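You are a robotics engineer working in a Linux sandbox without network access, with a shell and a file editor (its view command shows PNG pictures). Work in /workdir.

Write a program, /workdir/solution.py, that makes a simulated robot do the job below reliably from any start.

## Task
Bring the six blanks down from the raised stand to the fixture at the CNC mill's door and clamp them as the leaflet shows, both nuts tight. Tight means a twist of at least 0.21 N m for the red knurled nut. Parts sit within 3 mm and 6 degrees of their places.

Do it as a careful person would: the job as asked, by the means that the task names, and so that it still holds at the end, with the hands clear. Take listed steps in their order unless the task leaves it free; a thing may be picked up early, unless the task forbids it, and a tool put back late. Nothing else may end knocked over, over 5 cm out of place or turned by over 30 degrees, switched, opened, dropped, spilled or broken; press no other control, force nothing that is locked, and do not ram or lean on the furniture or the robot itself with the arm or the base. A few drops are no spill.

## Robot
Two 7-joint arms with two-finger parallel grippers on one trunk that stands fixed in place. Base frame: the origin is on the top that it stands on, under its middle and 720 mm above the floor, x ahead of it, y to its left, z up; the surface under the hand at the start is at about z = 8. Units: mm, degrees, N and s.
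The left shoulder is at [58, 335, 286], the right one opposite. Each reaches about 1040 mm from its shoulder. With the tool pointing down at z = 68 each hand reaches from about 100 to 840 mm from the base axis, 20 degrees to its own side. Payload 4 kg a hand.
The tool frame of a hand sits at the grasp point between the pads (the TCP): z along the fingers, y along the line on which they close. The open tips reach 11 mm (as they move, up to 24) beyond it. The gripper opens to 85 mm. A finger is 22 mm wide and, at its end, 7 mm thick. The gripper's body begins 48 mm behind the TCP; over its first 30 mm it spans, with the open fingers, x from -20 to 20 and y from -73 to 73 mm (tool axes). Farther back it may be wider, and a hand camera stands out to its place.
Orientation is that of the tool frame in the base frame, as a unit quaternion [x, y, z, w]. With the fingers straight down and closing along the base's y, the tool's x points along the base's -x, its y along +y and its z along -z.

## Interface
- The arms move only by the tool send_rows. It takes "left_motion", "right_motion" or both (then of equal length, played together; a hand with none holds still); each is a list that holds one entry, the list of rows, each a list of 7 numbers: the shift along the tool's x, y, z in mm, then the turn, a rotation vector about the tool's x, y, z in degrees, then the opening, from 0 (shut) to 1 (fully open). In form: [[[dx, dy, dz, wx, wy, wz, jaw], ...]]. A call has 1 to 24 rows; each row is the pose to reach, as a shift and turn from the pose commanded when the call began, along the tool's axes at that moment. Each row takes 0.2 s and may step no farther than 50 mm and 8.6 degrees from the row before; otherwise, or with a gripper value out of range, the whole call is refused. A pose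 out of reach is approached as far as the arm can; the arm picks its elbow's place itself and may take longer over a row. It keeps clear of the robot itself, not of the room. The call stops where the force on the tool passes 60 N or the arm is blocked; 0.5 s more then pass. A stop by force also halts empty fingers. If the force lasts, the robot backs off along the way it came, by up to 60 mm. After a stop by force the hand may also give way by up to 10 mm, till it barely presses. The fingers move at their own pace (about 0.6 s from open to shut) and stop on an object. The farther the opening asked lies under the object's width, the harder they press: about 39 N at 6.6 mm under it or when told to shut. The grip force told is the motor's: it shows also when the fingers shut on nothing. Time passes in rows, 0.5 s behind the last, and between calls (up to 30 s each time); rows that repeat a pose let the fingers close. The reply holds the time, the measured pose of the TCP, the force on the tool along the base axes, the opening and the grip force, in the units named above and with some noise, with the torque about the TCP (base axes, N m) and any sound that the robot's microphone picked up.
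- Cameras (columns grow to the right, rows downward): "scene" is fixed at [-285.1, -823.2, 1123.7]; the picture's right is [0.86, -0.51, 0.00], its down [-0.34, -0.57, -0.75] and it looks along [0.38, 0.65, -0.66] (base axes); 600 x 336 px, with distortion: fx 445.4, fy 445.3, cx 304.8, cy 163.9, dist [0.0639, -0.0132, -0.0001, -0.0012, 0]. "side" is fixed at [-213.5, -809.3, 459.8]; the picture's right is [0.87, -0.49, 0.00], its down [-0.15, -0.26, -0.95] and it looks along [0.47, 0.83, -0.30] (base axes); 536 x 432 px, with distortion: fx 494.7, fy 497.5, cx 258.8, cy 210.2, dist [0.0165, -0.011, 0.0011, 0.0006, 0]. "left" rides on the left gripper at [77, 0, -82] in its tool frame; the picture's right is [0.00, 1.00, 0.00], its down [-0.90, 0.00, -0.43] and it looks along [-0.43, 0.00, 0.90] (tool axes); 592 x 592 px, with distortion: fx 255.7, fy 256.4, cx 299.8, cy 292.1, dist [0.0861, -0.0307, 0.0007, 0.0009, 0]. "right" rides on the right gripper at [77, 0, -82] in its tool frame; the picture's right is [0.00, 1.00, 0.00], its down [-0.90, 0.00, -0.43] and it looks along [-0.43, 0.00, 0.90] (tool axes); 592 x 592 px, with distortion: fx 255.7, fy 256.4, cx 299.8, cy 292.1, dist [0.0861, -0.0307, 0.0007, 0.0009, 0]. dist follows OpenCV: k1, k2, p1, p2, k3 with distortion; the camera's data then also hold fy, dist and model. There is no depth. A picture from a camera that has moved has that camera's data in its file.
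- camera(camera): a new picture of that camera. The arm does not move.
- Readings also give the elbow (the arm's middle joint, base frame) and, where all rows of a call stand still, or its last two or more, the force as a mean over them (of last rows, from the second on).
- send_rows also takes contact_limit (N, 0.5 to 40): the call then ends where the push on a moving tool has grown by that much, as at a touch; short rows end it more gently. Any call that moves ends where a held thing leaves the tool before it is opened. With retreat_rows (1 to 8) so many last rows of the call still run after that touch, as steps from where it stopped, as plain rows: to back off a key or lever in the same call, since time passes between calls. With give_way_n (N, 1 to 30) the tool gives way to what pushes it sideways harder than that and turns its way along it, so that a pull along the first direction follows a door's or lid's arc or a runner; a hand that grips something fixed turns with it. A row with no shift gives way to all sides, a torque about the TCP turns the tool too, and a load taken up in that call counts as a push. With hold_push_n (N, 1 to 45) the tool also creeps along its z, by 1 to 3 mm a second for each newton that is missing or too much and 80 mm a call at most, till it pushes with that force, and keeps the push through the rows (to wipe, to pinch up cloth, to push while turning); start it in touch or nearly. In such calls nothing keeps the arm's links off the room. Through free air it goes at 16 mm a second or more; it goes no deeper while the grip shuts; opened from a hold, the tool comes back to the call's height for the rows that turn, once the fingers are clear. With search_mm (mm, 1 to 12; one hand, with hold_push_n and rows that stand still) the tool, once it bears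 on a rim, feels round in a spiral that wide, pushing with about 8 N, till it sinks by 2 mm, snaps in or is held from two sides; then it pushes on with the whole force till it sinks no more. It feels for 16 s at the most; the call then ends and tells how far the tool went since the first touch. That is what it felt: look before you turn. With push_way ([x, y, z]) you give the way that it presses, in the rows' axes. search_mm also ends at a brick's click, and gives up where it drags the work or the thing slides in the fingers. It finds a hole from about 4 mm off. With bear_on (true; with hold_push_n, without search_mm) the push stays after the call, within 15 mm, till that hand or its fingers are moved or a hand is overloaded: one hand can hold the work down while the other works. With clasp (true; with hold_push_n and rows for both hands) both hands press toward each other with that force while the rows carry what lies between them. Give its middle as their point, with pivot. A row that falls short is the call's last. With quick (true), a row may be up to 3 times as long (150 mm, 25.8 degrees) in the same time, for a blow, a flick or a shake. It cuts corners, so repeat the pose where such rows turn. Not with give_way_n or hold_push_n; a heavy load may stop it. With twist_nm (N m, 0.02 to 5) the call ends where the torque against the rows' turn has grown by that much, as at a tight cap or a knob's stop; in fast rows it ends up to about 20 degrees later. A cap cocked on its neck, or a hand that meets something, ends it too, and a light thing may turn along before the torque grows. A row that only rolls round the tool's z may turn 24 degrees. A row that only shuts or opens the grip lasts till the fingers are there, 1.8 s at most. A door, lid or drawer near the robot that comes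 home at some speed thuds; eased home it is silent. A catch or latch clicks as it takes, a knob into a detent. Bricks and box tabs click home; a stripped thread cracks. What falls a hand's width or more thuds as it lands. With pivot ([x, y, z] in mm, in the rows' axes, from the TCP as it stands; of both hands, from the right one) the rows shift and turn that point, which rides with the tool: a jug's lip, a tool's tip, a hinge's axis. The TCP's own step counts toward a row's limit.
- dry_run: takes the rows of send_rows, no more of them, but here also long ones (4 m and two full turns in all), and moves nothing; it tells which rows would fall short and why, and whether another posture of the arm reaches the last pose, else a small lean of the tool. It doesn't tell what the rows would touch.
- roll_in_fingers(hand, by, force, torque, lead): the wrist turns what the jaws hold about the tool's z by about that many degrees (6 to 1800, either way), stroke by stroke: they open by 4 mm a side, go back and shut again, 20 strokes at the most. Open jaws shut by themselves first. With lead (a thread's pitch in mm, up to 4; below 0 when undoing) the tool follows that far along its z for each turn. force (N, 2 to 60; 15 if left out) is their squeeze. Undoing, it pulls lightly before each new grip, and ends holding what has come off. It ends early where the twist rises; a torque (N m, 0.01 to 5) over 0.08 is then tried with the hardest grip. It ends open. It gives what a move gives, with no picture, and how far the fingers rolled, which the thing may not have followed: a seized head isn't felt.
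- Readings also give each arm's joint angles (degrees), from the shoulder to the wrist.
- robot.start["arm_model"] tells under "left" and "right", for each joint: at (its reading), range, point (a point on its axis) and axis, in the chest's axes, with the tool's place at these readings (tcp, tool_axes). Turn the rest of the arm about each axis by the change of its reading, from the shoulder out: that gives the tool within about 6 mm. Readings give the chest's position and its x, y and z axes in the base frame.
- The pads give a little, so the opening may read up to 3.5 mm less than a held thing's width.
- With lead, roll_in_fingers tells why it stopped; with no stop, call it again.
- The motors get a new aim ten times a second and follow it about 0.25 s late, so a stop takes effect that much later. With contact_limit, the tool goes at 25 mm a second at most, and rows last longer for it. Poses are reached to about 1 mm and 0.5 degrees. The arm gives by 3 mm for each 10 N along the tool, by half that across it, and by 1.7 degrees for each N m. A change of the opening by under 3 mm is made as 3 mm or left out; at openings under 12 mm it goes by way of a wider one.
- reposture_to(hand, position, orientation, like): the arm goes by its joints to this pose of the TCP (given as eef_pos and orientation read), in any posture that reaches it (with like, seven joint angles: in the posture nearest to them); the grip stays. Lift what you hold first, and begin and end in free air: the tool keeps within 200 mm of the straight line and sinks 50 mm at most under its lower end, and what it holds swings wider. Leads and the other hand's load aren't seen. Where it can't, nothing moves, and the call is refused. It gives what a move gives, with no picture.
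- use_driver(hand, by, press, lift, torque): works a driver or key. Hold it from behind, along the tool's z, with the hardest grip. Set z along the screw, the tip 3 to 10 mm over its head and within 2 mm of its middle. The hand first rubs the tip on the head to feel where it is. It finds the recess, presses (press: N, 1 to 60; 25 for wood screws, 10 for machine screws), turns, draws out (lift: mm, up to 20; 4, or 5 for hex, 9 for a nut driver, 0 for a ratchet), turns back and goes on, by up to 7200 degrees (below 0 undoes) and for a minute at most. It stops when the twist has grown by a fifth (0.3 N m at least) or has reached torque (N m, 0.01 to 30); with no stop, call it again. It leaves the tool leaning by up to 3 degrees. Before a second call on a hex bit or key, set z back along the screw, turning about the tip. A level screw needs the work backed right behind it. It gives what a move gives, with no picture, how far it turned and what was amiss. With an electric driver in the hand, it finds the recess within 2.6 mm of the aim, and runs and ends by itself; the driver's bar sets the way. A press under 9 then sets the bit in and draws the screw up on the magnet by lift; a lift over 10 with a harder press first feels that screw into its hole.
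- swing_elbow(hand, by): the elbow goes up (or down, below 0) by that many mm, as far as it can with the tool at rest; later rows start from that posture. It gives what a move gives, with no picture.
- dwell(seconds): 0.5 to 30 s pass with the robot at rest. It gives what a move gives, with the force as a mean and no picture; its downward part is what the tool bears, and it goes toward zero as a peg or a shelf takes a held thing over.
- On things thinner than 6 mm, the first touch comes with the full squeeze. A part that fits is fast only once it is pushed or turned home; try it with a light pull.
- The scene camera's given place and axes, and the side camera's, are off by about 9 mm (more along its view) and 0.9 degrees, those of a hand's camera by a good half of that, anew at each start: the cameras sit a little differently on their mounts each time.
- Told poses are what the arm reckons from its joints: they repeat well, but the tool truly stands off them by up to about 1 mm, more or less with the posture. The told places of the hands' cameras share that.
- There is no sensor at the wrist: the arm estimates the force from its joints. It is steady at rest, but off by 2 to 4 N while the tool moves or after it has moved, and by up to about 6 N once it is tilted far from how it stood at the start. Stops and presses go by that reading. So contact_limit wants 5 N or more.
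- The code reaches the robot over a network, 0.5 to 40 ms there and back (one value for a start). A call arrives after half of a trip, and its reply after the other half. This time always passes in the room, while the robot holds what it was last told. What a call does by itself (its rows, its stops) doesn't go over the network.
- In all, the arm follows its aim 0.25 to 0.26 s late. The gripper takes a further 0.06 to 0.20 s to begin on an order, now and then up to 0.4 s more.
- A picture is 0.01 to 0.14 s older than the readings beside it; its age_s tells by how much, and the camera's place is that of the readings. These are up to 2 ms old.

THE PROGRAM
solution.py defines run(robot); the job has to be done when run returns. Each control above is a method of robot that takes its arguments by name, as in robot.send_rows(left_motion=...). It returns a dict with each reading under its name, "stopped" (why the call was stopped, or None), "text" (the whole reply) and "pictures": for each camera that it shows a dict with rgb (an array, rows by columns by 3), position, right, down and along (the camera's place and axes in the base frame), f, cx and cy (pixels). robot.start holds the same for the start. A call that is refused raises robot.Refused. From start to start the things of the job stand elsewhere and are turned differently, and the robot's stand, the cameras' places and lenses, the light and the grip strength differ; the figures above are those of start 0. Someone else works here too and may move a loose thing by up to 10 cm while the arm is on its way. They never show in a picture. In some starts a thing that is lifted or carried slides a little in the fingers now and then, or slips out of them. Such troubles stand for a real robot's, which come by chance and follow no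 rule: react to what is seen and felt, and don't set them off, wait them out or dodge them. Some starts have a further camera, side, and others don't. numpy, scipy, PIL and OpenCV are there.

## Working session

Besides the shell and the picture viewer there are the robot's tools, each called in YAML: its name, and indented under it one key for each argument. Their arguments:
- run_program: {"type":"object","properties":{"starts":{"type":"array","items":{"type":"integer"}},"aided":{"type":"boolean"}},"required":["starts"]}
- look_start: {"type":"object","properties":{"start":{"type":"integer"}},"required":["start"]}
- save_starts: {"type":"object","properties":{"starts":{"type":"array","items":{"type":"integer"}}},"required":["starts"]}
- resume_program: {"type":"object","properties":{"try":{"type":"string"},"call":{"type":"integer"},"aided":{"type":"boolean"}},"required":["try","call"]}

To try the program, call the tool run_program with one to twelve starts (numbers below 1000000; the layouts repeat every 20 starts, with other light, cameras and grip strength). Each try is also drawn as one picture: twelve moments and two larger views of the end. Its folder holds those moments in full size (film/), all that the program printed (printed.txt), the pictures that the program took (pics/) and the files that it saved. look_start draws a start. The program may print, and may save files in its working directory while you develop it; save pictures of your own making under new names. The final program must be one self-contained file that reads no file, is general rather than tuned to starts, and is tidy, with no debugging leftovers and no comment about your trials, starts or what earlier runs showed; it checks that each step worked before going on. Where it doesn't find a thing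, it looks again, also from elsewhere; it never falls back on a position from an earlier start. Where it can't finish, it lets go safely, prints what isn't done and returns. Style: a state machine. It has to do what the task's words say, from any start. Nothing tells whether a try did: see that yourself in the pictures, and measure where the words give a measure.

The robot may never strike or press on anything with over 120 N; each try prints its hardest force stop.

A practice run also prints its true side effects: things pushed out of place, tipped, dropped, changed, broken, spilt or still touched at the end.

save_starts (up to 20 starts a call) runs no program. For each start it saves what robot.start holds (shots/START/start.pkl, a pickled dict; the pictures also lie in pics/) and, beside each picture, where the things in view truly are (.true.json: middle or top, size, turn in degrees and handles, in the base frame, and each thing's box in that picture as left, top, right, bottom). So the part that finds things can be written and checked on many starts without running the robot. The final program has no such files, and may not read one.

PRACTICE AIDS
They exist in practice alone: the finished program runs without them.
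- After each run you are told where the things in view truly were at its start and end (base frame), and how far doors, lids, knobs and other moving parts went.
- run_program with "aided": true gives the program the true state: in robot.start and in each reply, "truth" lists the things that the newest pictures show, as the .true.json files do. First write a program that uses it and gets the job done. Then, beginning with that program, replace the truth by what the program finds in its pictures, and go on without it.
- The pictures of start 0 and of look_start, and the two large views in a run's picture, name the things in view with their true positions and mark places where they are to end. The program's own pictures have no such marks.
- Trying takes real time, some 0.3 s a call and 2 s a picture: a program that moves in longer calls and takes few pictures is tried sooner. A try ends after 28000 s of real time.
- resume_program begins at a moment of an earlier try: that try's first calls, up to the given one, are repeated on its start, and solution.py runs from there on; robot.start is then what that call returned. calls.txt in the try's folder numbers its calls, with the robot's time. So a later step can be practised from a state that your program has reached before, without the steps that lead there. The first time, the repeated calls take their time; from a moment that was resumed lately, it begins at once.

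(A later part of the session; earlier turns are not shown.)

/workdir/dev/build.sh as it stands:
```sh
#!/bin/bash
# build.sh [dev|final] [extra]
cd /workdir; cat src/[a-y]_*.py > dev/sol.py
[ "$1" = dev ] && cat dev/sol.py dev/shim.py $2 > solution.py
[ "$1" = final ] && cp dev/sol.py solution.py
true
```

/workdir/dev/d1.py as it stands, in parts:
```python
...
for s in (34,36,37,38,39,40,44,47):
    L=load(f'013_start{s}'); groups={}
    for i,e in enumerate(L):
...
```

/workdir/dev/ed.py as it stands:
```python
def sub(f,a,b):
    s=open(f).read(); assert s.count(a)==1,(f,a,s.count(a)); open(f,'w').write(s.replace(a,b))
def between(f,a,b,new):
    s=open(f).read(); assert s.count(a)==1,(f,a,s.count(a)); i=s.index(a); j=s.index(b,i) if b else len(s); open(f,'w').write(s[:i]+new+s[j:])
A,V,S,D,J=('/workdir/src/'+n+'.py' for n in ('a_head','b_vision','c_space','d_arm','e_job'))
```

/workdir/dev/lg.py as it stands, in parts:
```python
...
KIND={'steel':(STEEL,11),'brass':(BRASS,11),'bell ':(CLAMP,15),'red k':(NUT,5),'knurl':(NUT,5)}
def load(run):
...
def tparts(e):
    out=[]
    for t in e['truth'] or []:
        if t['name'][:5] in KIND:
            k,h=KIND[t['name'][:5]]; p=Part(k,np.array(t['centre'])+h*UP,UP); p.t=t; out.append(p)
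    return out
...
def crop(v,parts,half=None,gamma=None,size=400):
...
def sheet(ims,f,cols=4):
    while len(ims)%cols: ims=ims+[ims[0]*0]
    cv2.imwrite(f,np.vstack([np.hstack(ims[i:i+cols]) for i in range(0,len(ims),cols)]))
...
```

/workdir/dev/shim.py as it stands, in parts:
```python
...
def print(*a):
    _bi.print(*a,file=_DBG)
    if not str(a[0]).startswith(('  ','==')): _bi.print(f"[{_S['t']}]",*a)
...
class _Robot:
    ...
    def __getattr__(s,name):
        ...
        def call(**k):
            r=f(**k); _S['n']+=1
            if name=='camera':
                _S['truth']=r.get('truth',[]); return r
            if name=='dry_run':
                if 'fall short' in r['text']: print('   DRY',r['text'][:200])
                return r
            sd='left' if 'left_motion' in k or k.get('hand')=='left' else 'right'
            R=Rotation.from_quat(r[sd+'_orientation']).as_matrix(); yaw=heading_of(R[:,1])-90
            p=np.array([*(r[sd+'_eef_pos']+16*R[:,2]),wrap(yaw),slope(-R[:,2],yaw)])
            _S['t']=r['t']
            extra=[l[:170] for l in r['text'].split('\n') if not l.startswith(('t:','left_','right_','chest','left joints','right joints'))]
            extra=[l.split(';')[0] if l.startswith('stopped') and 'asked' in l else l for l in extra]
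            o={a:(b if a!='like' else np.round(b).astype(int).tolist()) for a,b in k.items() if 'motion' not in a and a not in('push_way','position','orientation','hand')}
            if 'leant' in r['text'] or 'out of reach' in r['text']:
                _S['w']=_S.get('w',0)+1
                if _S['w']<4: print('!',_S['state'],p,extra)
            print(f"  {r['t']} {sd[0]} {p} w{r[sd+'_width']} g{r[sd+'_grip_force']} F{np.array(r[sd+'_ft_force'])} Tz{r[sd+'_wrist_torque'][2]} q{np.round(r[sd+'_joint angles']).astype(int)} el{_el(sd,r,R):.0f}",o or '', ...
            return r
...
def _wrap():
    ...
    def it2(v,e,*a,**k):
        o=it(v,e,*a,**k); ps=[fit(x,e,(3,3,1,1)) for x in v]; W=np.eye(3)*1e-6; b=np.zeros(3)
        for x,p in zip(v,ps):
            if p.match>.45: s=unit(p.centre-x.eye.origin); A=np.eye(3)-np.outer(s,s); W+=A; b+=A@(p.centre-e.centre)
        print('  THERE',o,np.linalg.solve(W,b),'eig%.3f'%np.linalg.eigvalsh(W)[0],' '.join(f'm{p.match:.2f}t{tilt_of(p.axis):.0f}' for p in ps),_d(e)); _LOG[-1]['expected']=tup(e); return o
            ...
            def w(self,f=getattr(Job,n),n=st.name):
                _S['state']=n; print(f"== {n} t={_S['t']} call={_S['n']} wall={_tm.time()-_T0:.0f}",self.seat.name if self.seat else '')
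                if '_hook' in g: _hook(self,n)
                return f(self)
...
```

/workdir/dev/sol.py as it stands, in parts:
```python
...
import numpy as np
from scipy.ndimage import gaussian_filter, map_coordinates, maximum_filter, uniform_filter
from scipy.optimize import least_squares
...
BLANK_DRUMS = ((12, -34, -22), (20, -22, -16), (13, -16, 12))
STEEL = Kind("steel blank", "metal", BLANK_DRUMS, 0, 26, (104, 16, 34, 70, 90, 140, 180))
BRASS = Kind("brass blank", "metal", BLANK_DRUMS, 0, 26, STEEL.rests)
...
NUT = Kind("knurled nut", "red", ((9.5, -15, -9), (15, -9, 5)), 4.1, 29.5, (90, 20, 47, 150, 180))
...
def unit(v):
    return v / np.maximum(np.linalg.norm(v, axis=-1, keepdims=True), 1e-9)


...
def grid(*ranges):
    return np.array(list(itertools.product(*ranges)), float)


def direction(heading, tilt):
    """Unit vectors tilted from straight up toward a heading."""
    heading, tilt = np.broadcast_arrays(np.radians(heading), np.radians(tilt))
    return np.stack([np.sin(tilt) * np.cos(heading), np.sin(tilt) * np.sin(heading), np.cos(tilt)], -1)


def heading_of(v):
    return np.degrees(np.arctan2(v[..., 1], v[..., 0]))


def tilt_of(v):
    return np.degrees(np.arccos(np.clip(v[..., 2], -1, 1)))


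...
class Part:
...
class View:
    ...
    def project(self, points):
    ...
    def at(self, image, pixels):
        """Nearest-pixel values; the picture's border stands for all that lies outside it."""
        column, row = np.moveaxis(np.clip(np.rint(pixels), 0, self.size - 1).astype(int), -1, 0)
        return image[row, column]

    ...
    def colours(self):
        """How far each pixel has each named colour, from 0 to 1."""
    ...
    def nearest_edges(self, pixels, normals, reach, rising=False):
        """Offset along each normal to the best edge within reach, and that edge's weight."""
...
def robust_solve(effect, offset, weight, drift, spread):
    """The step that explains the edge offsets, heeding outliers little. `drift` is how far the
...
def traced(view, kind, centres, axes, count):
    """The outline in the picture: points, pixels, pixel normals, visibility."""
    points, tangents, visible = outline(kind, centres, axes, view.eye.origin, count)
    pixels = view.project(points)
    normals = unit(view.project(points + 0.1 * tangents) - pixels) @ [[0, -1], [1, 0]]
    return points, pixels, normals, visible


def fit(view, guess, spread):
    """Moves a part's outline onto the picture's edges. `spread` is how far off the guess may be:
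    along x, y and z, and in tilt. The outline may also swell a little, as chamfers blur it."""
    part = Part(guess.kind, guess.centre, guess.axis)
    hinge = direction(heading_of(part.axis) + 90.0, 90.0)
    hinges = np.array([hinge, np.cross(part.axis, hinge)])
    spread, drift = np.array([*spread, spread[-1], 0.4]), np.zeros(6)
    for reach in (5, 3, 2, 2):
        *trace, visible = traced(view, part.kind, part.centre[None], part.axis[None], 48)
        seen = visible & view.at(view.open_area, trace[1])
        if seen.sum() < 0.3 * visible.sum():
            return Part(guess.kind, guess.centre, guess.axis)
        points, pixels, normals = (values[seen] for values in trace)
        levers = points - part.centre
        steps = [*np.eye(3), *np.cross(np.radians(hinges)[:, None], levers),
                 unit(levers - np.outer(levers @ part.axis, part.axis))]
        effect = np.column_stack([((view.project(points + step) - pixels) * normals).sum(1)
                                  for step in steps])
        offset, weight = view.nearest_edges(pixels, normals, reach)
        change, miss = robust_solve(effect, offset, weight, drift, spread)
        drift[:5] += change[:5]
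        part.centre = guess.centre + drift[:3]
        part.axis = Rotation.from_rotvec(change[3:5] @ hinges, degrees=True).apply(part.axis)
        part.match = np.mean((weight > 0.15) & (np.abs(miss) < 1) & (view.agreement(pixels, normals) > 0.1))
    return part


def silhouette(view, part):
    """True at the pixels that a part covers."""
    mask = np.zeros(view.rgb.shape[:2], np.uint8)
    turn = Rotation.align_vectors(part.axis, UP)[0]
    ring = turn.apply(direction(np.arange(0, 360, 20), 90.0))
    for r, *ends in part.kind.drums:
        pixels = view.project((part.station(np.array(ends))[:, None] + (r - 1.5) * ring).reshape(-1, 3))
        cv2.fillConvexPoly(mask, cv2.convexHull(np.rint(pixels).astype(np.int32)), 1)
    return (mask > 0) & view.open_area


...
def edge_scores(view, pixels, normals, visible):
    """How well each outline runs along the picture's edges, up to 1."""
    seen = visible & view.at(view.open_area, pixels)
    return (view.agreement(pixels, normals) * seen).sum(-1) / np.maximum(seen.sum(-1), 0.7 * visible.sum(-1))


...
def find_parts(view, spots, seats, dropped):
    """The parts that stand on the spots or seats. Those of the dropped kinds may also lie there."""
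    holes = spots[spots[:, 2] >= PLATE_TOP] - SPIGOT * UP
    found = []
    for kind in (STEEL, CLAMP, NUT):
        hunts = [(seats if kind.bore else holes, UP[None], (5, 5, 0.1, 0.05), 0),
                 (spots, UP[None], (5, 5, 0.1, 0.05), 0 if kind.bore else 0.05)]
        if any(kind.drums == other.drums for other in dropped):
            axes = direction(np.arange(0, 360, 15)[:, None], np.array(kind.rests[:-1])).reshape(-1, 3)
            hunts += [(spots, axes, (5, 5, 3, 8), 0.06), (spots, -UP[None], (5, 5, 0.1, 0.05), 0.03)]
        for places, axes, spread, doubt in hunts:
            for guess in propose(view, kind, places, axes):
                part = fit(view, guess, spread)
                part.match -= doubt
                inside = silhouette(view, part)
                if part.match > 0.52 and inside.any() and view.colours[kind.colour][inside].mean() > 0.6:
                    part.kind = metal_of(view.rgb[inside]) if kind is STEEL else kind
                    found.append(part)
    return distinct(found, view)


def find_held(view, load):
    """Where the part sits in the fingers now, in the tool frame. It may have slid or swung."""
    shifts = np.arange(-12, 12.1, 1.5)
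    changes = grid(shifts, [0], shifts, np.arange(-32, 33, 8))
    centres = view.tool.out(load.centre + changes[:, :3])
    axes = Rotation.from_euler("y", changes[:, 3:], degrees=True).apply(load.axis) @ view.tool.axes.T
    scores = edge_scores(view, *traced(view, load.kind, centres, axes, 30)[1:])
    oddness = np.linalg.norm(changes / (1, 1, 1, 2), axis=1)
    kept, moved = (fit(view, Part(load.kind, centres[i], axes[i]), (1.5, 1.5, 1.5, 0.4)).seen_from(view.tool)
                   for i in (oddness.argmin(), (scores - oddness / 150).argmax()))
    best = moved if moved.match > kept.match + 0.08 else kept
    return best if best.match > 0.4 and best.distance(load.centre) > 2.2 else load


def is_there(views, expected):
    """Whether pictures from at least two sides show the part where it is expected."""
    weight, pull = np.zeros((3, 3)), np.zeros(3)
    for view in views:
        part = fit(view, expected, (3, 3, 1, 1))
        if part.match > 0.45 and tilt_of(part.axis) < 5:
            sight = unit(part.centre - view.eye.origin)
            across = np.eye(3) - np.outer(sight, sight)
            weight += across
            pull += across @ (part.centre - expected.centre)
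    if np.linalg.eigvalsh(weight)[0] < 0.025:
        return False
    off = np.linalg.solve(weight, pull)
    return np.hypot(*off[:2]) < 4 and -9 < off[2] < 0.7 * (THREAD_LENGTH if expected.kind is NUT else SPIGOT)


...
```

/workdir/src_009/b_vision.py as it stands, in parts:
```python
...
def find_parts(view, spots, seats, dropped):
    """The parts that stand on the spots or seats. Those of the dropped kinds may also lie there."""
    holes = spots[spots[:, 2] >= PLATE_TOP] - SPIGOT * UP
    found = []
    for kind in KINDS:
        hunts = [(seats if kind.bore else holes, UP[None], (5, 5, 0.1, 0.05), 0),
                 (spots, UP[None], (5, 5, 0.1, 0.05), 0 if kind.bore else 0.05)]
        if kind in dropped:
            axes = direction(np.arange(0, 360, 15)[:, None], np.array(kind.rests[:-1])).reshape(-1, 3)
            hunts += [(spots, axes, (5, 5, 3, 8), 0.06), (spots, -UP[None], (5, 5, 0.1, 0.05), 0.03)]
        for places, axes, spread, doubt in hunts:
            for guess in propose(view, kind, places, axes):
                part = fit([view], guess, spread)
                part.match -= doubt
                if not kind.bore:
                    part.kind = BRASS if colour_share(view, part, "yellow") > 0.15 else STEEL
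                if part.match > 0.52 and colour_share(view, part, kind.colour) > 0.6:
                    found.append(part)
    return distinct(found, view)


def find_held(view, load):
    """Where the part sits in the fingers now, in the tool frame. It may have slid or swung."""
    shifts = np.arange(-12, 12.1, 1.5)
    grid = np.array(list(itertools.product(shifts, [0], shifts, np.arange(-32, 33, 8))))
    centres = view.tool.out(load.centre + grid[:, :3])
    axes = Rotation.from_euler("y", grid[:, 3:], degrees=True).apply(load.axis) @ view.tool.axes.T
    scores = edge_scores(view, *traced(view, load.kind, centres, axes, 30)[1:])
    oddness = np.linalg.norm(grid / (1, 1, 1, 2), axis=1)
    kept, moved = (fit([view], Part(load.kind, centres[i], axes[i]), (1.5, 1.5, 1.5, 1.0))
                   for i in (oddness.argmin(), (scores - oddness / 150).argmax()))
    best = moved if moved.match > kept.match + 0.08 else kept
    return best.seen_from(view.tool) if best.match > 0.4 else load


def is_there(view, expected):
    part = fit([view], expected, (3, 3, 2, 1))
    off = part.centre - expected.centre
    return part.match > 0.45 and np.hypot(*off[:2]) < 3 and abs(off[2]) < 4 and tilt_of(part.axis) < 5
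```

View /workdir/v/d1.png

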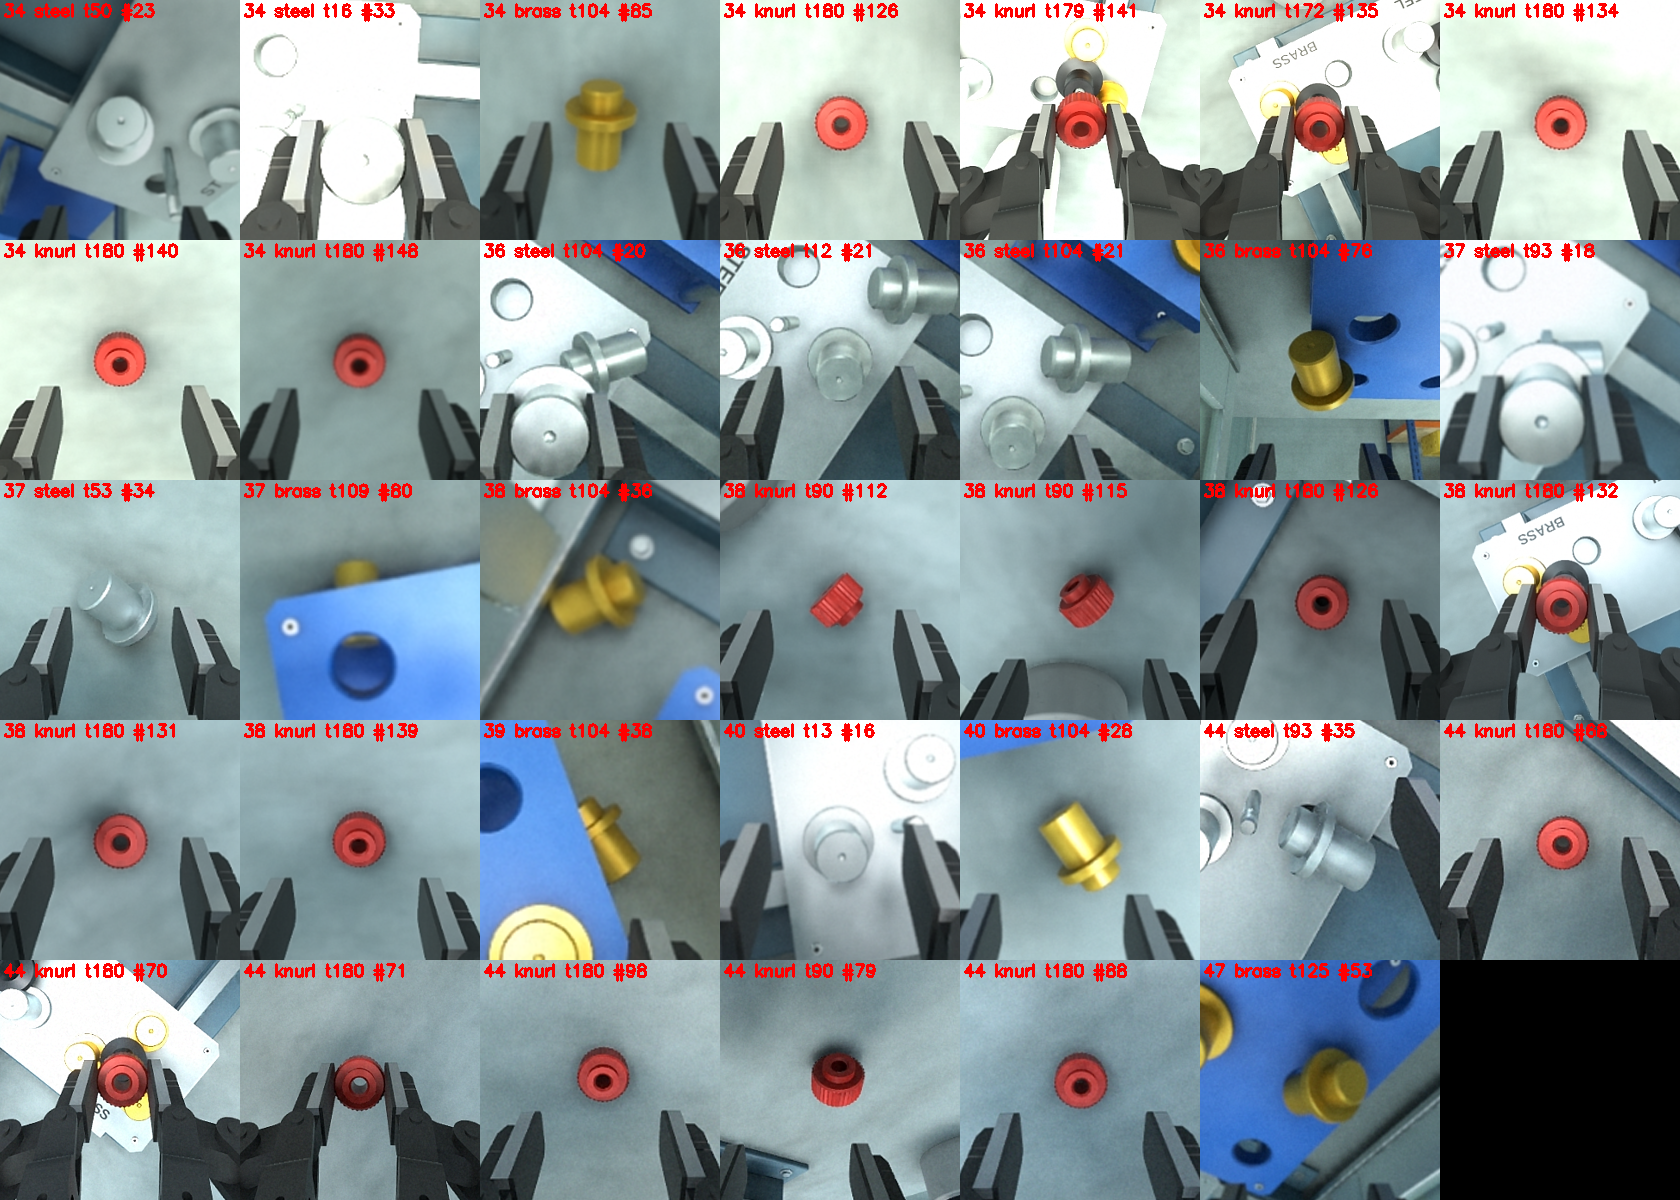

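```bash
cd /workdir/dev && cat > e1.py <<'E'
from ed import *
sub(A,"from scipy.ndimage","from scipy.linalg import block_diag\nfrom scipy.ndimage")
sub(A,"(104, 16, 34, 70, 90, 140, 180)","(104, 14, 53, 90, 125, 180)")
between(V,"def fit(view, guess, spread):","def silhouette",'''def misfit(view, part, hinges, reach):
    """For each point of a part's outline that a picture shows: its normal, how the part's shifts,
    turns and swelling move it along that, and the offset, weight and agreement of the edge there."""
    *trace, visible = traced(view, part.kind, part.centre[None], part.axis[None], 48)
    seen = visible & view.at(view.open_area, trace[1])
    points, pixels, normals = (values[seen & (seen.sum() > 0.3 * visible.sum())] for values in trace)
    levers = points - part.centre
    steps = [*np.eye(3), *np.cross(np.radians(hinges)[:, None], levers),
             unit(levers - np.outer(levers @ part.axis, part.axis))]
    effect = np.column_stack([((view.project(points + step) - pixels) * normals).sum(1) for step in steps])
    return normals, effect, *view.nearest_edges(pixels, normals, reach), view.agreement(pixels, normals)


def fit(views, guess, spread):
    """Moves a part's outline onto the pictures' edges. `spread` is how far off the guess may be:
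    along x, y and z, and in tilt. The outline may also swell a little, as chamfers blur it, and
    each further picture may be shifted a little against the first."""
    part = Part(guess.kind, guess.centre, guess.axis)
    hinge = direction(heading_of(part.axis) + 90.0, 90.0)
    hinges = np.array([hinge, np.cross(part.axis, hinge)])
    spread = np.array([*spread, spread[-1], 0.4] + [1, 1] * (len(views) - 1))
    drift = np.zeros(len(spread))
    for reach in (5, 3, 2, 2):
        normals, *rest = zip(*(misfit(view, part, hinges, reach) for view in views))
        effect, offset, weight, agreement = map(np.concatenate, rest)
        if not all(map(len, normals)):
            return Part(guess.kind, guess.centre, guess.axis)
        effect = np.hstack([effect, block_diag(*normals)[:, 2:]])
        change, miss = robust_solve(effect, offset, weight, drift, spread)
        change[5] = 0
        drift += change
        part.centre = guess.centre + drift[:3]
        part.axis = Rotation.from_rotvec(change[3:5] @ hinges, degrees=True).apply(part.axis)
        part.match = np.mean((weight > 0.15) & (np.abs(miss) < 1) & (agreement > 0.1))
    part.match *= np.exp(-np.sum((drift[6:] / 7) ** 2))
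    return part


''')
sub(V,"part = fit(view, guess, spread)","part = fit([view], guess, spread)")
sub(V,"(fit(view, Part(load.kind","(fit([view], Part(load.kind")
sub(V,"part = fit(view, expected","part = fit([view], expected")
sub(V,"def find_held(",'''def find_pose(views, kind, near):
    """How a part lies near a point, judged from several sides: it may lean or sink any way."""
    axes = np.concatenate([direction(np.arange(0, 360, 14 / max(np.sin(np.radians(tilt)), 0.01)), tilt)
                           for tilt in range(0, 181, 15)])
    centres = near - (kind.foot + kind.head) / 2 * axes
    shifts = grid(*[range(-24, 25, 2)] * 3)
    scores = np.zeros((len(axes), len(shifts)))
    for view in views:
        moves = 2 * np.rint((view.project(near + shifts) - view.project(near)) / 2)
        moves, which = np.unique(moves, axis=0, return_inverse=True)
        for row, pixels, *rest in zip(scores, *traced(view, kind, centres, axes, 20)[1:]):
            row += edge_scores(view, pixels + moves[:, None], *rest)[which.ravel()]
    guesses = [Part(kind, centres[i] + shifts[scores[i].argmax()], axes[i])
               for i in np.argsort(-scores.max(1))[:12]]
    return max((fit(views, guess, (3, 3, 3, 8)) for guess in guesses), key=lambda part: part.match)


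def find_held(''')
E
python3 e1.py && sed -i 's/ps=\[fit(x,e,/ps=[fit([x],e,/' shim.py && bash build.sh && cat > d2.py <<'E'
from lg import *
import sys
ims=[]; rng=np.random.default_rng(0)
for s in (34,36,37,38,39,40,44,47):
    L=load(f'013_start{s}'); groups={}
    for i,e in enumerate(L):
        for p in tparts(e):
            if (p.t['tilt']>5 or (p.kind is NUT and s in (34,38))) and 0<p.t['centre'][2]<125:
                key=(p.kind.name[:5],)+tuple((np.array(p.t['centre'])/1).round().astype(int))+(int(p.t['tilt']),)
                for k in groups:
                    if k[0]==key[0] and np.linalg.norm(np.subtract(k[1:],key[1:]))<2: key=k
                groups.setdefault(key,[]).append(i)
    for k,g in groups.items():
        c=np.array(k[1:4],float); kind=KIND[k[0]][0]; vs=[]
        for i in sorted(g,key=lambda i:np.linalg.norm(L[i]['pic']['position']-c))[:25]:
            if np.linalg.norm(L[i]['pic']['position']-c)>400 or len(vs)==3 or L[i]['state']=='LOWER': continue
            v=view(L[i]); v.i=i
            if v.at(v.open_area,v.project(c+grid((-15,15),(-15,15),[0]))).all() and all(np.linalg.norm(unit(c-v.eye.origin)-unit(c-w.eye.origin))>.3 for w in vs): vs.append(v)
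        if len(vs)<2: continue
        t=time.time(); p=find_pose(vs,kind,c+rng.uniform(-10,10,3))
        print(s,k[0],c,k[4],[(v.i,int(np.linalg.norm(v.eye.origin-c))) for v in vs],'err',(p.middle-c).round(1),'tilt %.0f m%.2f  %.1fs'%(tilt_of(p.axis),p.match,time.time()-t))
        ims+=[crop(v,[p],size=170) for v in vs]+[np.zeros((170,170,3),np.uint8)]*(3-len(vs))
sheet(ims,'../v/d2.png',9)
E
python3 d2.py
```

```text
34 knurl [171. 195.  10.] 0 [(118, 188), (31, 196), (43, 232)] err [ 0.1 -1.8  2.2] tilt 9 m0.65  3.6s
34 knurl [340. 194.  10.] 0 [(120, 178), (31, 227), (111, 229)] err [-0.5  0.2  1.2] tilt 1 m0.87  5.9s
34 steel [257. 403.  85.] 50 [(23, 182), (21, 200)] err [ 0.7 -1.2  3.4] tilt 48 m0.78  3.0s
34 brass [285. 879.  18.] 104 [(85, 183), (62, 196)] err [ 0.3 -0.1 -0.1] tilt 103 m0.63  2.6s
34 knurl [217.  90.  10.] 180 [(140, 185), (139, 196)] err [ 0.6  0.5 -2. ] tilt 3 m0.83  2.2s
34 knurl [213.  19.  10.] 180 [(148, 184), (145, 190)] err [-0.1 -0.7 -2.6] tilt 1 m0.87  2.1s
36 steel [263. 448.  85.] 104 [(15, 233), (17, 325)] err [-0.8  0.7  1.2] tilt 103 m0.69  1.6s
36 steel [251. 413.  82.] 12 [(21, 202), (68, 242), (22, 258)] err [-1.1  0.4  0.6] tilt 13 m0.74  4.6s
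36 steel [260. 472.  85.] 104 [(21, 201), (70, 236), (125, 262)] err [ 0.1  0.2 -0.9] tilt 104 m0.51  5.2s
36 brass [304. 644. 118.] 104 [(76, 154), (65, 206), (104, 274)] err [0.1 1.1 1.8] tilt 102 m0.58  4.6s
37 steel [255. 420.  81.] 93 [(16, 227), (95, 244), (109, 250)] err [0.4 0.5 0.5] tilt 91 m0.55  4.1s
37 steel [154.  95.  22.] 53 [(34, 178), (57, 182), (41, 190)] err [ 2.2 -0.1 -0.8] tilt 48 m0.55  4.6s
37 brass [300. 691.  23.] 109 [(80, 290), (93, 306), (168, 338)] err [-10.8   7.   29. ] tilt 33 m0.22  2.6s
37 steel [258. 421.  81.] 94 [(175, 248), (168, 261)] err [ 1.1 -0.1  0.8] tilt 93 m0.50  2.8s
38 knurl [161. 176.  10.] 0 [(110, 184), (108, 247), (97, 265)] err [ 1.5 -0.6  0.8] tilt 1 m0.61  4.4s
38 knurl [259.  12.  10.] 0 [(108, 184), (104, 219), (51, 322)] err [ 1.3 -1.5  0.3] tilt 4 m0.64  3.5s
38 brass [379. 512.  18.] 104 [(36, 304), (100, 326), (25, 352)] err [ 3.2 -6.2 -9.7] tilt 29 m0.38  3.1s
38 knurl [72. 96. 15.] 90 [(112, 178), (111, 333)] err [ 0.2 -3.  -7.8] tilt 1 m0.64  1.6s
38 knurl [65. 93. 15.] 90 [(115, 168), (120, 178), (119, 364)] err [ 0.4 -4.6 -2.9] tilt 33 m0.49  3.0s
38 knurl [215.  16.  10.] 180 [(139, 179), (136, 195)] err [ 0.1 -0.5 -3.2] tilt 1 m0.88  2.1s
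39 brass [327. 556.  18.] 104 [(38, 293), (25, 306), (105, 336)] err [-19.5  -3.6  13.8] tilt 99 m0.23  2.5s
40 brass [198. 707.  18.] 104 [(28, 186), (25, 309)] err [ 0.5 -0.5  0. ] tilt 99 m0.68  2.4s
44 steel [258. 316.  81.] 93 [(35, 210), (15, 220), (61, 241)] err [  1.4   3.  -12.4] tilt 101 m0.37  4.0s
44 knurl [216. -81.  10.] 180 [(77, 186), (73, 189)] err [ 0.4  0.5 -7. ] tilt 6 m0.84  2.4s
44 knurl [157.  -5.  10.] 180 [(88, 181), (84, 190)] err [ 1.5 -0.4 -6. ] tilt 1 m0.74  1.9s
47 brass [278. 587. 114.] 125 [(53, 182), (84, 188), (66, 194)] err [1.2 0.3 0.5] tilt 123 m0.66  5.0s
47 brass [280. 587. 114.] 124 [(85, 186), (91, 203), (86, 260)] err [1.2 0.1 1.1] tilt 122 m0.63  3.7s
```

View /workdir/v/d2.png

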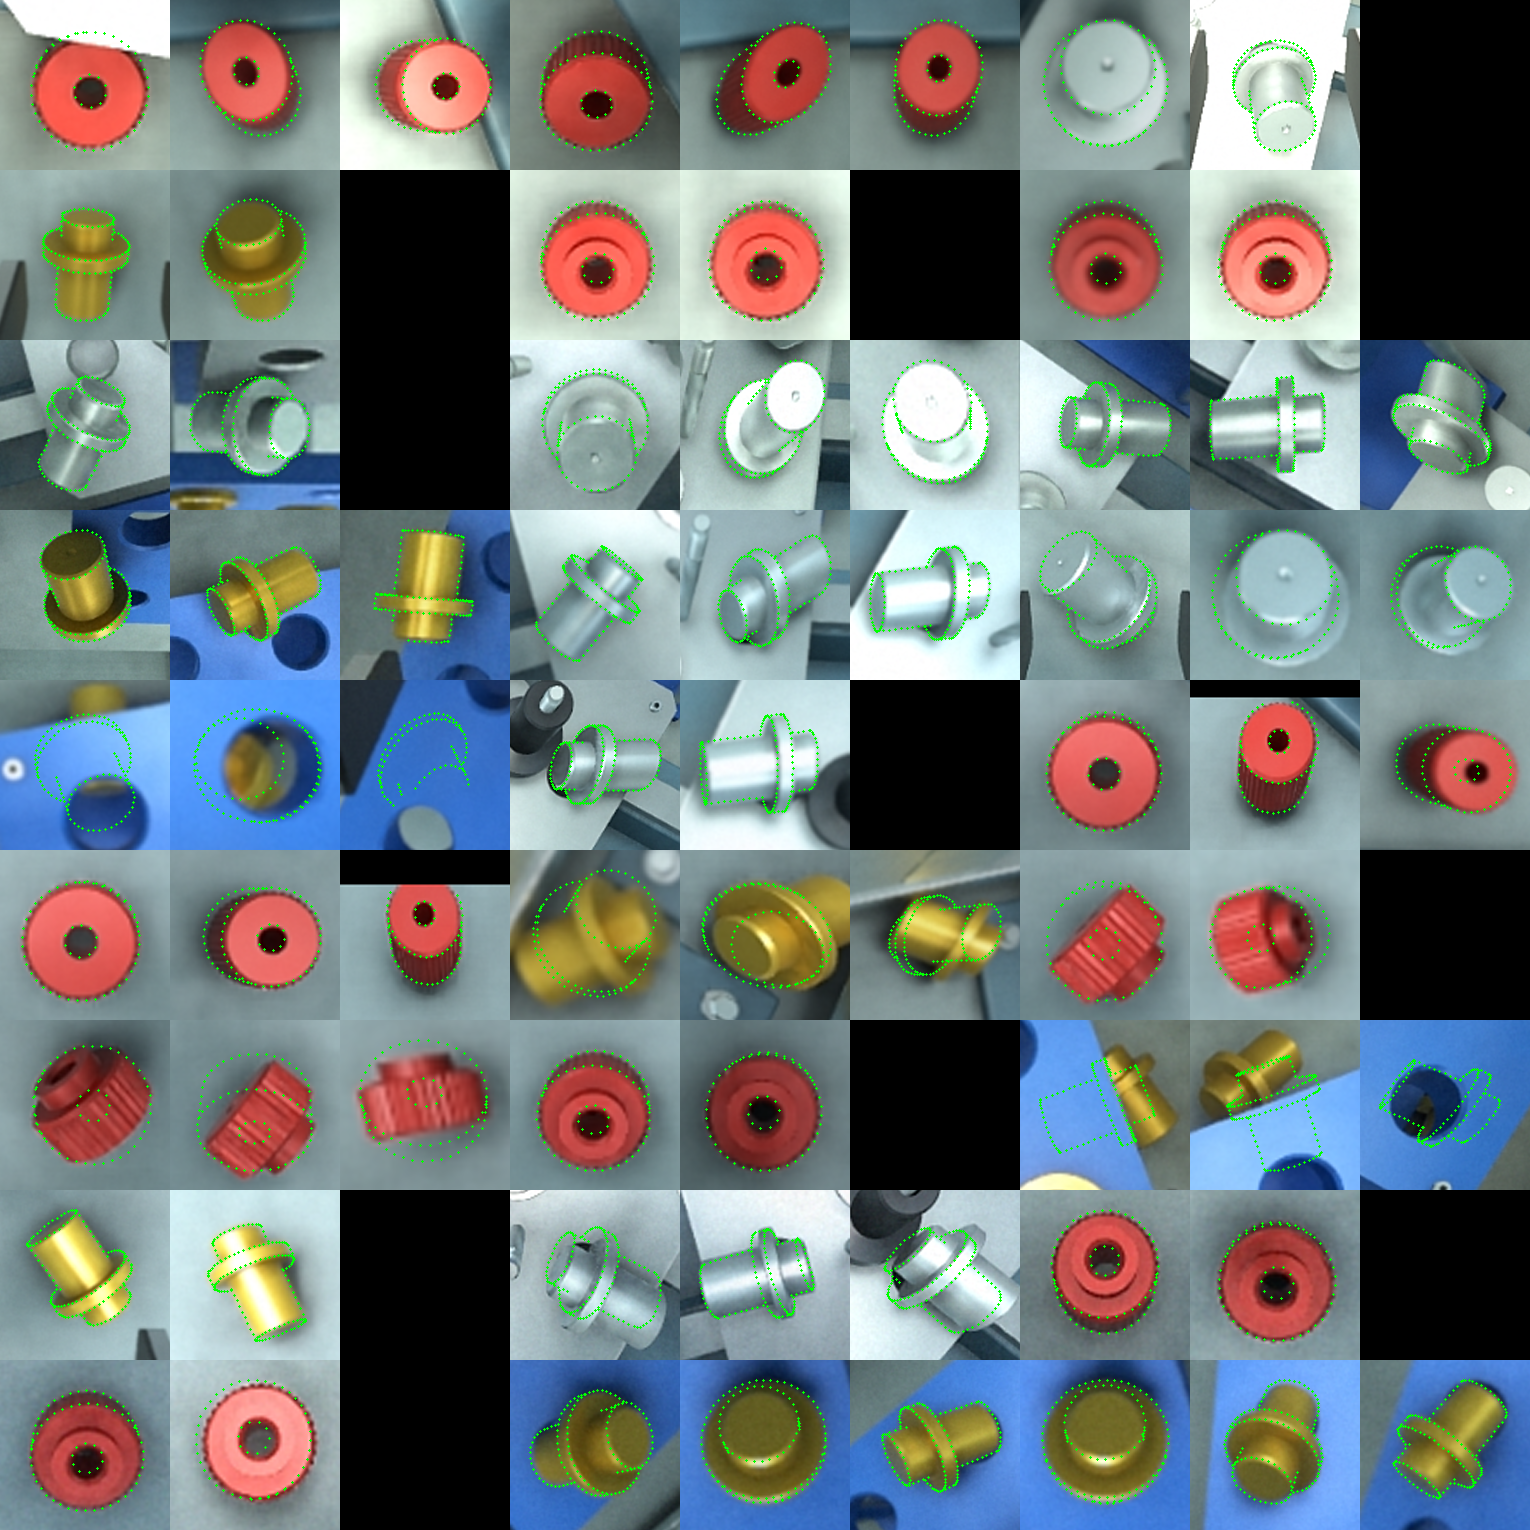

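```bash
cd /workdir/dev && cat > e2.py <<'E'
from ed import *
between(V,"def find_pose(","def find_held(",'''def evidence(view, kind, pixels, normals, visible):
    """Edges along an outline speak for it, bare or wrongly coloured stretches against it."""
    tinted = np.maximum(*(view.at(view.colours[kind.colour], pixels + step * normals) for step in (-2, 2)))
    return ((view.agreement(pixels, normals) + tinted - 1.2) * (visible & view.at(view.open_area, pixels))).sum(-1)


def find_pose(views, kind, near):
    """How a part lies near a point, judged from several sides: it may lean or sink any way."""
    axes = np.concatenate([direction(np.arange(0, 360, 14 / max(np.sin(np.radians(tilt)), 0.01)), tilt)
                           for tilt in range(0, 181, 15)])
    centres = near - (kind.foot + kind.head) / 2 * axes
    shifts = grid(*[range(-24, 25, 2)] * 3)
    scores = np.zeros((len(axes), len(shifts)))
    for view in views:
        moves = 2 * np.rint((view.project(near + shifts) - view.project(near)) / 2)
        moves, which = np.unique(moves, axis=0, return_inverse=True)
        for row, pixels, *rest in zip(scores, *traced(view, kind, centres, axes, 20)[1:]):
            row += evidence(view, kind, pixels + moves[:, None], *rest)[which.ravel()]
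    fits = [fit(views, Part(kind, centres[i] + shifts[scores[i].argmax()], axes[i]), (3, 3, 3, 8))
            for i in np.argsort(-scores.max(1))[:20]]
    return max(fits, key=lambda part: sum(
        evidence(view, kind, *traced(view, kind, part.centre[None], part.axis[None], 48)[1:]) for view in views))


''')
E
python3 e2.py && bash build.sh && python3 d2.py
```

```text
34 knurl [171. 195.  10.] 0 [(118, 188), (31, 196), (43, 232)] err [ 0.4 -0.4  1.4] tilt 3 m0.57  6.5s
34 knurl [340. 194.  10.] 0 [(120, 178), (31, 227), (111, 229)] err [-0.5  0.2  1.2] tilt 1 m0.86  10.8s
34 steel [257. 403.  85.] 50 [(23, 182), (21, 200)] err [ 0.7 -1.2  3.4] tilt 48 m0.78  5.7s
34 brass [285. 879.  18.] 104 [(85, 183), (62, 196)] err [ 0.3 -0.1 -0.1] tilt 103 m0.71  4.7s
34 knurl [217.  90.  10.] 180 [(140, 185), (139, 196)] err [0.3 0.3 2.5] tilt 177 m0.72  3.9s
34 knurl [213.  19.  10.] 180 [(148, 184), (145, 190)] err [ 0.  -0.7  2.9] tilt 179 m0.69  3.8s
36 steel [263. 448.  85.] 104 [(15, 233), (17, 325)] err [-0.8  0.7  1.2] tilt 103 m0.67  2.6s
36 steel [251. 413.  82.] 12 [(21, 202), (68, 242), (22, 258)] err [-1.   0.2  0.9] tilt 13 m0.73  7.9s
36 steel [260. 472.  85.] 104 [(21, 201), (70, 236), (125, 262)] err [ 0.1  0.2 -0.9] tilt 104 m0.51  8.3s
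36 brass [304. 644. 118.] 104 [(76, 154), (65, 206), (104, 274)] err [0.1 1.  1.8] tilt 102 m0.54  8.0s
37 steel [255. 420.  81.] 93 [(16, 227), (95, 244), (109, 250)] err [0.4 0.5 0.4] tilt 92 m0.53  6.9s
37 steel [154.  95.  22.] 53 [(34, 178), (57, 182), (41, 190)] err [ 2.2 -0.1 -0.8] tilt 48 m0.55  7.2s
37 brass [300. 691.  23.] 109 [(80, 290), (93, 306), (168, 338)] err [23.7 31.8 32.7] tilt 45 m0.00  3.6s
37 steel [258. 421.  81.] 94 [(175, 248), (168, 261)] err [ 1.1 -0.1  0.8] tilt 93 m0.50  4.1s
38 knurl [161. 176.  10.] 0 [(110, 184), (108, 247), (97, 265)] err [ 1.2 -0.4  1.3] tilt 2 m0.52  7.0s
38 knurl [259.  12.  10.] 0 [(108, 184), (104, 219), (51, 322)] err [ 0.7 -1.4  0.6] tilt 1 m0.50  6.1s
38 brass [379. 512.  18.] 104 [(36, 304), (100, 326), (25, 352)] err [-0.9 -1.2  2. ] tilt 104 m0.28  4.5s
38 knurl [72. 96. 15.] 90 [(112, 178), (111, 333)] err [1.9 0.2 1.6] tilt 94 m0.62  2.5s
38 knurl [65. 93. 15.] 90 [(115, 168), (120, 178), (119, 364)] err [ 1.4 -0.1 -0.1] tilt 88 m0.37  5.2s
38 knurl [215.  16.  10.] 180 [(139, 179), (136, 195)] err [ 0.2 -0.6  2. ] tilt 178 m0.79  3.3s
39 brass [327. 556.  18.] 104 [(38, 293), (25, 306), (105, 336)] err [ 17.7 -10.1  14.2] tilt 121 m0.20  3.9s
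40 brass [198. 707.  18.] 104 [(28, 186), (25, 309)] err [-0.1  1.7 -1.6] tilt 104 m0.42  3.9s
44 steel [258. 316.  81.] 93 [(35, 210), (15, 220), (61, 241)] err [0.8 0.7 1.5] tilt 92 m0.36  7.1s
44 knurl [216. -81.  10.] 180 [(77, 186), (73, 189)] err [ 0.6  0.2 -1.7] tilt 177 m0.72  4.0s
44 knurl [157.  -5.  10.] 180 [(88, 181), (84, 190)] err [ 1.1 -0.1  0.4] tilt 176 m0.64  3.6s
47 brass [278. 587. 114.] 125 [(53, 182), (84, 188), (66, 194)] err [1.1 0.3 0.7] tilt 123 m0.65  8.9s
47 brass [280. 587. 114.] 124 [(85, 186), (91, 203), (86, 260)] err [ 1.2 -0.   0.9] tilt 122 m0.61  6.8s
```

```bash
cd /workdir && for s in 36 37 47; do echo "#### $s"; grep -c "no clear way" runs/013_start$s/debug.txt;  grep -m1 -B7 -A7 "no clear way" runs/013_start$s/debug.txt | cut -c1-420; done
```

```text
#### 36
5
  1392.7 r [123.7 150.9 230.6 -49.9   9.9] w85.0 g0.0 F[ 1.6  2.6 -1.9] Tz0.06 q[77 22 -1 91 -8 61 56] el7 {'like': [77, 22, 0, 91, -9, 61, 57]} 
  PIC 58
  FOUND 30.2s knurl[231.9 -26.7  15. ] tilt0@-49 m0.99 <red k err[-0.1 -1.7 -0. ] t0> | knurl[166.6 165.3  15. ] tilt0@-60 m0.91 <red k err[-0.4 -0.7 -0. ] t0> | steel[194.  384.3  89. ] tilt0@-99 m0.90 <steel err[-0.  -0.7 -0. ] t0> | bell [316.6  82.3  35. ] tilt0@144 m0.86 <bell  err[-0.4 -0.7 -0. ] t0> | bell [242.  161.8  35. ] tilt0@-47 m0.84 <bell  err[-0.  -0.2  0. ] t0> | steel[-35.7 -73.6  35.2] tilt37@82 m
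== CHOOSE t=1392.7 call=213 wall=3998 steel blank 3
== APPROACH t=1392.7 call=213 wall=3998 steel blank 3
  1424.8 r [276.6 -37.9 279.4 -49.6   4.8] w85.0 g0.0 F[ 0.   0.4 -1. ] Tz0.1 q[ 50   7   1 102  -5  69  83] el5 {'like': [50, 7, 0, 102, -4, 69, 82]} 
  1426.9 r [ 279.9 -240.5  299.5  -50.2    0.1] w85.0 g0.1 F[-0.6  1.1 -1.4] Tz-0.02 q[ 23  -9   1 113   0  76 108] el7 {'like': [22, -9, 0, 113, 0, 76, 108]} 
APPROACH: no clear way for the left hand
== RECOVER t=1426.9 call=215 wall=4032 steel blank 3
  PIC 59
  FOUND 0.1s 
== CHOOSE t=1426.9 call=216 wall=4037 steel blank 3
== APPROACH t=1426.9 call=216 wall=4037 steel blank 3
APPROACH: no clear way for the left hand
== RECOVER t=1426.9 call=216 wall=4045 steel blank 3
#### 37
3
  212.2 l [248.6 415.4 180.9  74.8  25.2] w25.9 g23.8 F[-0.5  1.3 -1.4] Tz-0.1 q[-46  12  -2 122 -13  68 157] el8 {'like': [-44, 12, 0, 122, -13, 68, 157]} ['stops so far: 1, the hardest at 60 N']
== LOWER t=212.2 call=110 wall=395 steel blank 2
  PIC 24
  HELD was [-0.5  0.  15.5] 24.9 now [-12.8  -0.   18.7] 56.8  steel[251.3 425.5 173. ] tilt32@-106 m0.53 <steel err[  3.9  13.  -12.4] t24> PRIOR steel[248.8 416.1 181.1] tilt0@87 m0.00 <steel err[-0.2 -2.  -5.9] t24>
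LOWER: the steel blank has turned in the fingers
== RECOVER t=212.2 call=111 wall=398 steel blank 2
== CARRY t=212.2 call=111 wall=398 steel blank 2
CARRY: no clear way for the left hand
== RECOVER t=212.2 call=111 wall=398 steel blank 2
== CARRY t=212.2 call=111 wall=398 steel blank 2
CARRY: no clear way for the left hand
== RECOVER t=212.2 call=111 wall=398 steel blank 2
== CARRY t=212.2 call=111 wall=398 steel blank 2
CARRY: no clear way for the left hand
== RECOVER t=212.2 call=111 wall=398 steel blank 2
#### 47
13
  2706.6 r [ 211.9  366.4  159.6 -109.9   25.3] w38.1 g0.1 F[-1.9 -1.6  0.3] Tz-0.25 q[ 95  46  32  73 -29  43  10] el80  
  2707.9 r [ 211.9  366.4  199.8 -110.1   25.1] w38.1 g0.1 F[ 0.  -1.4  1.3] Tz-0.14 q[ 96  44  33  69 -26  49   8] el79  
== CHOOSE t=2707.9 call=490 wall=7236 knurled nut over the brass blanks
== APPROACH t=2707.9 call=490 wall=7236 knurled nut over the brass blanks
  2710.4 r [ 296.3  142.8  278.2 -111.1   15.3] w38.5 g0.0 F[-0.4  0.4 -0.1] Tz-0.13 q[64 20 -1 87  4 58  3] el8 {'like': [65, 20, 0, 87, 3, 58, 3]} 
  2712.2 r [ 267.6  -85.8  306.  -110.5    5.7] w38.1 g0.1 F[-1.2 -1.2 -0.5] Tz-0.07 q[ 52  -3   1 107   1  70  19] el6 {'like': [51, -3, 0, 107, 1, 70, 18]} 
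  2714.4 r [ 279.9 -240.2  300.2 -110.1    0.3] w38.1 g0.1 F[-0.4  0.1  0.3] Tz-0.11 q[ 23 -10   1 113   0  76  48] el6 {'like': [22, -9, 0, 113, 0, 76, 48]} 
APPROACH: no clear way for the left hand
== RECOVER t=2714.4 call=493 wall=7242 knurled nut over the brass blanks
  PIC 129
  FOUND 0.1s 
== CHOOSE t=2714.4 call=494 wall=7245 knurled nut over the brass blanks
== APPROACH t=2714.4 call=494 wall=7245 knurled nut over the brass blanks
APPROACH: no clear way for the left hand
== RECOVER t=2714.4 call=494 wall=7246 knurled nut over the brass blanks
```

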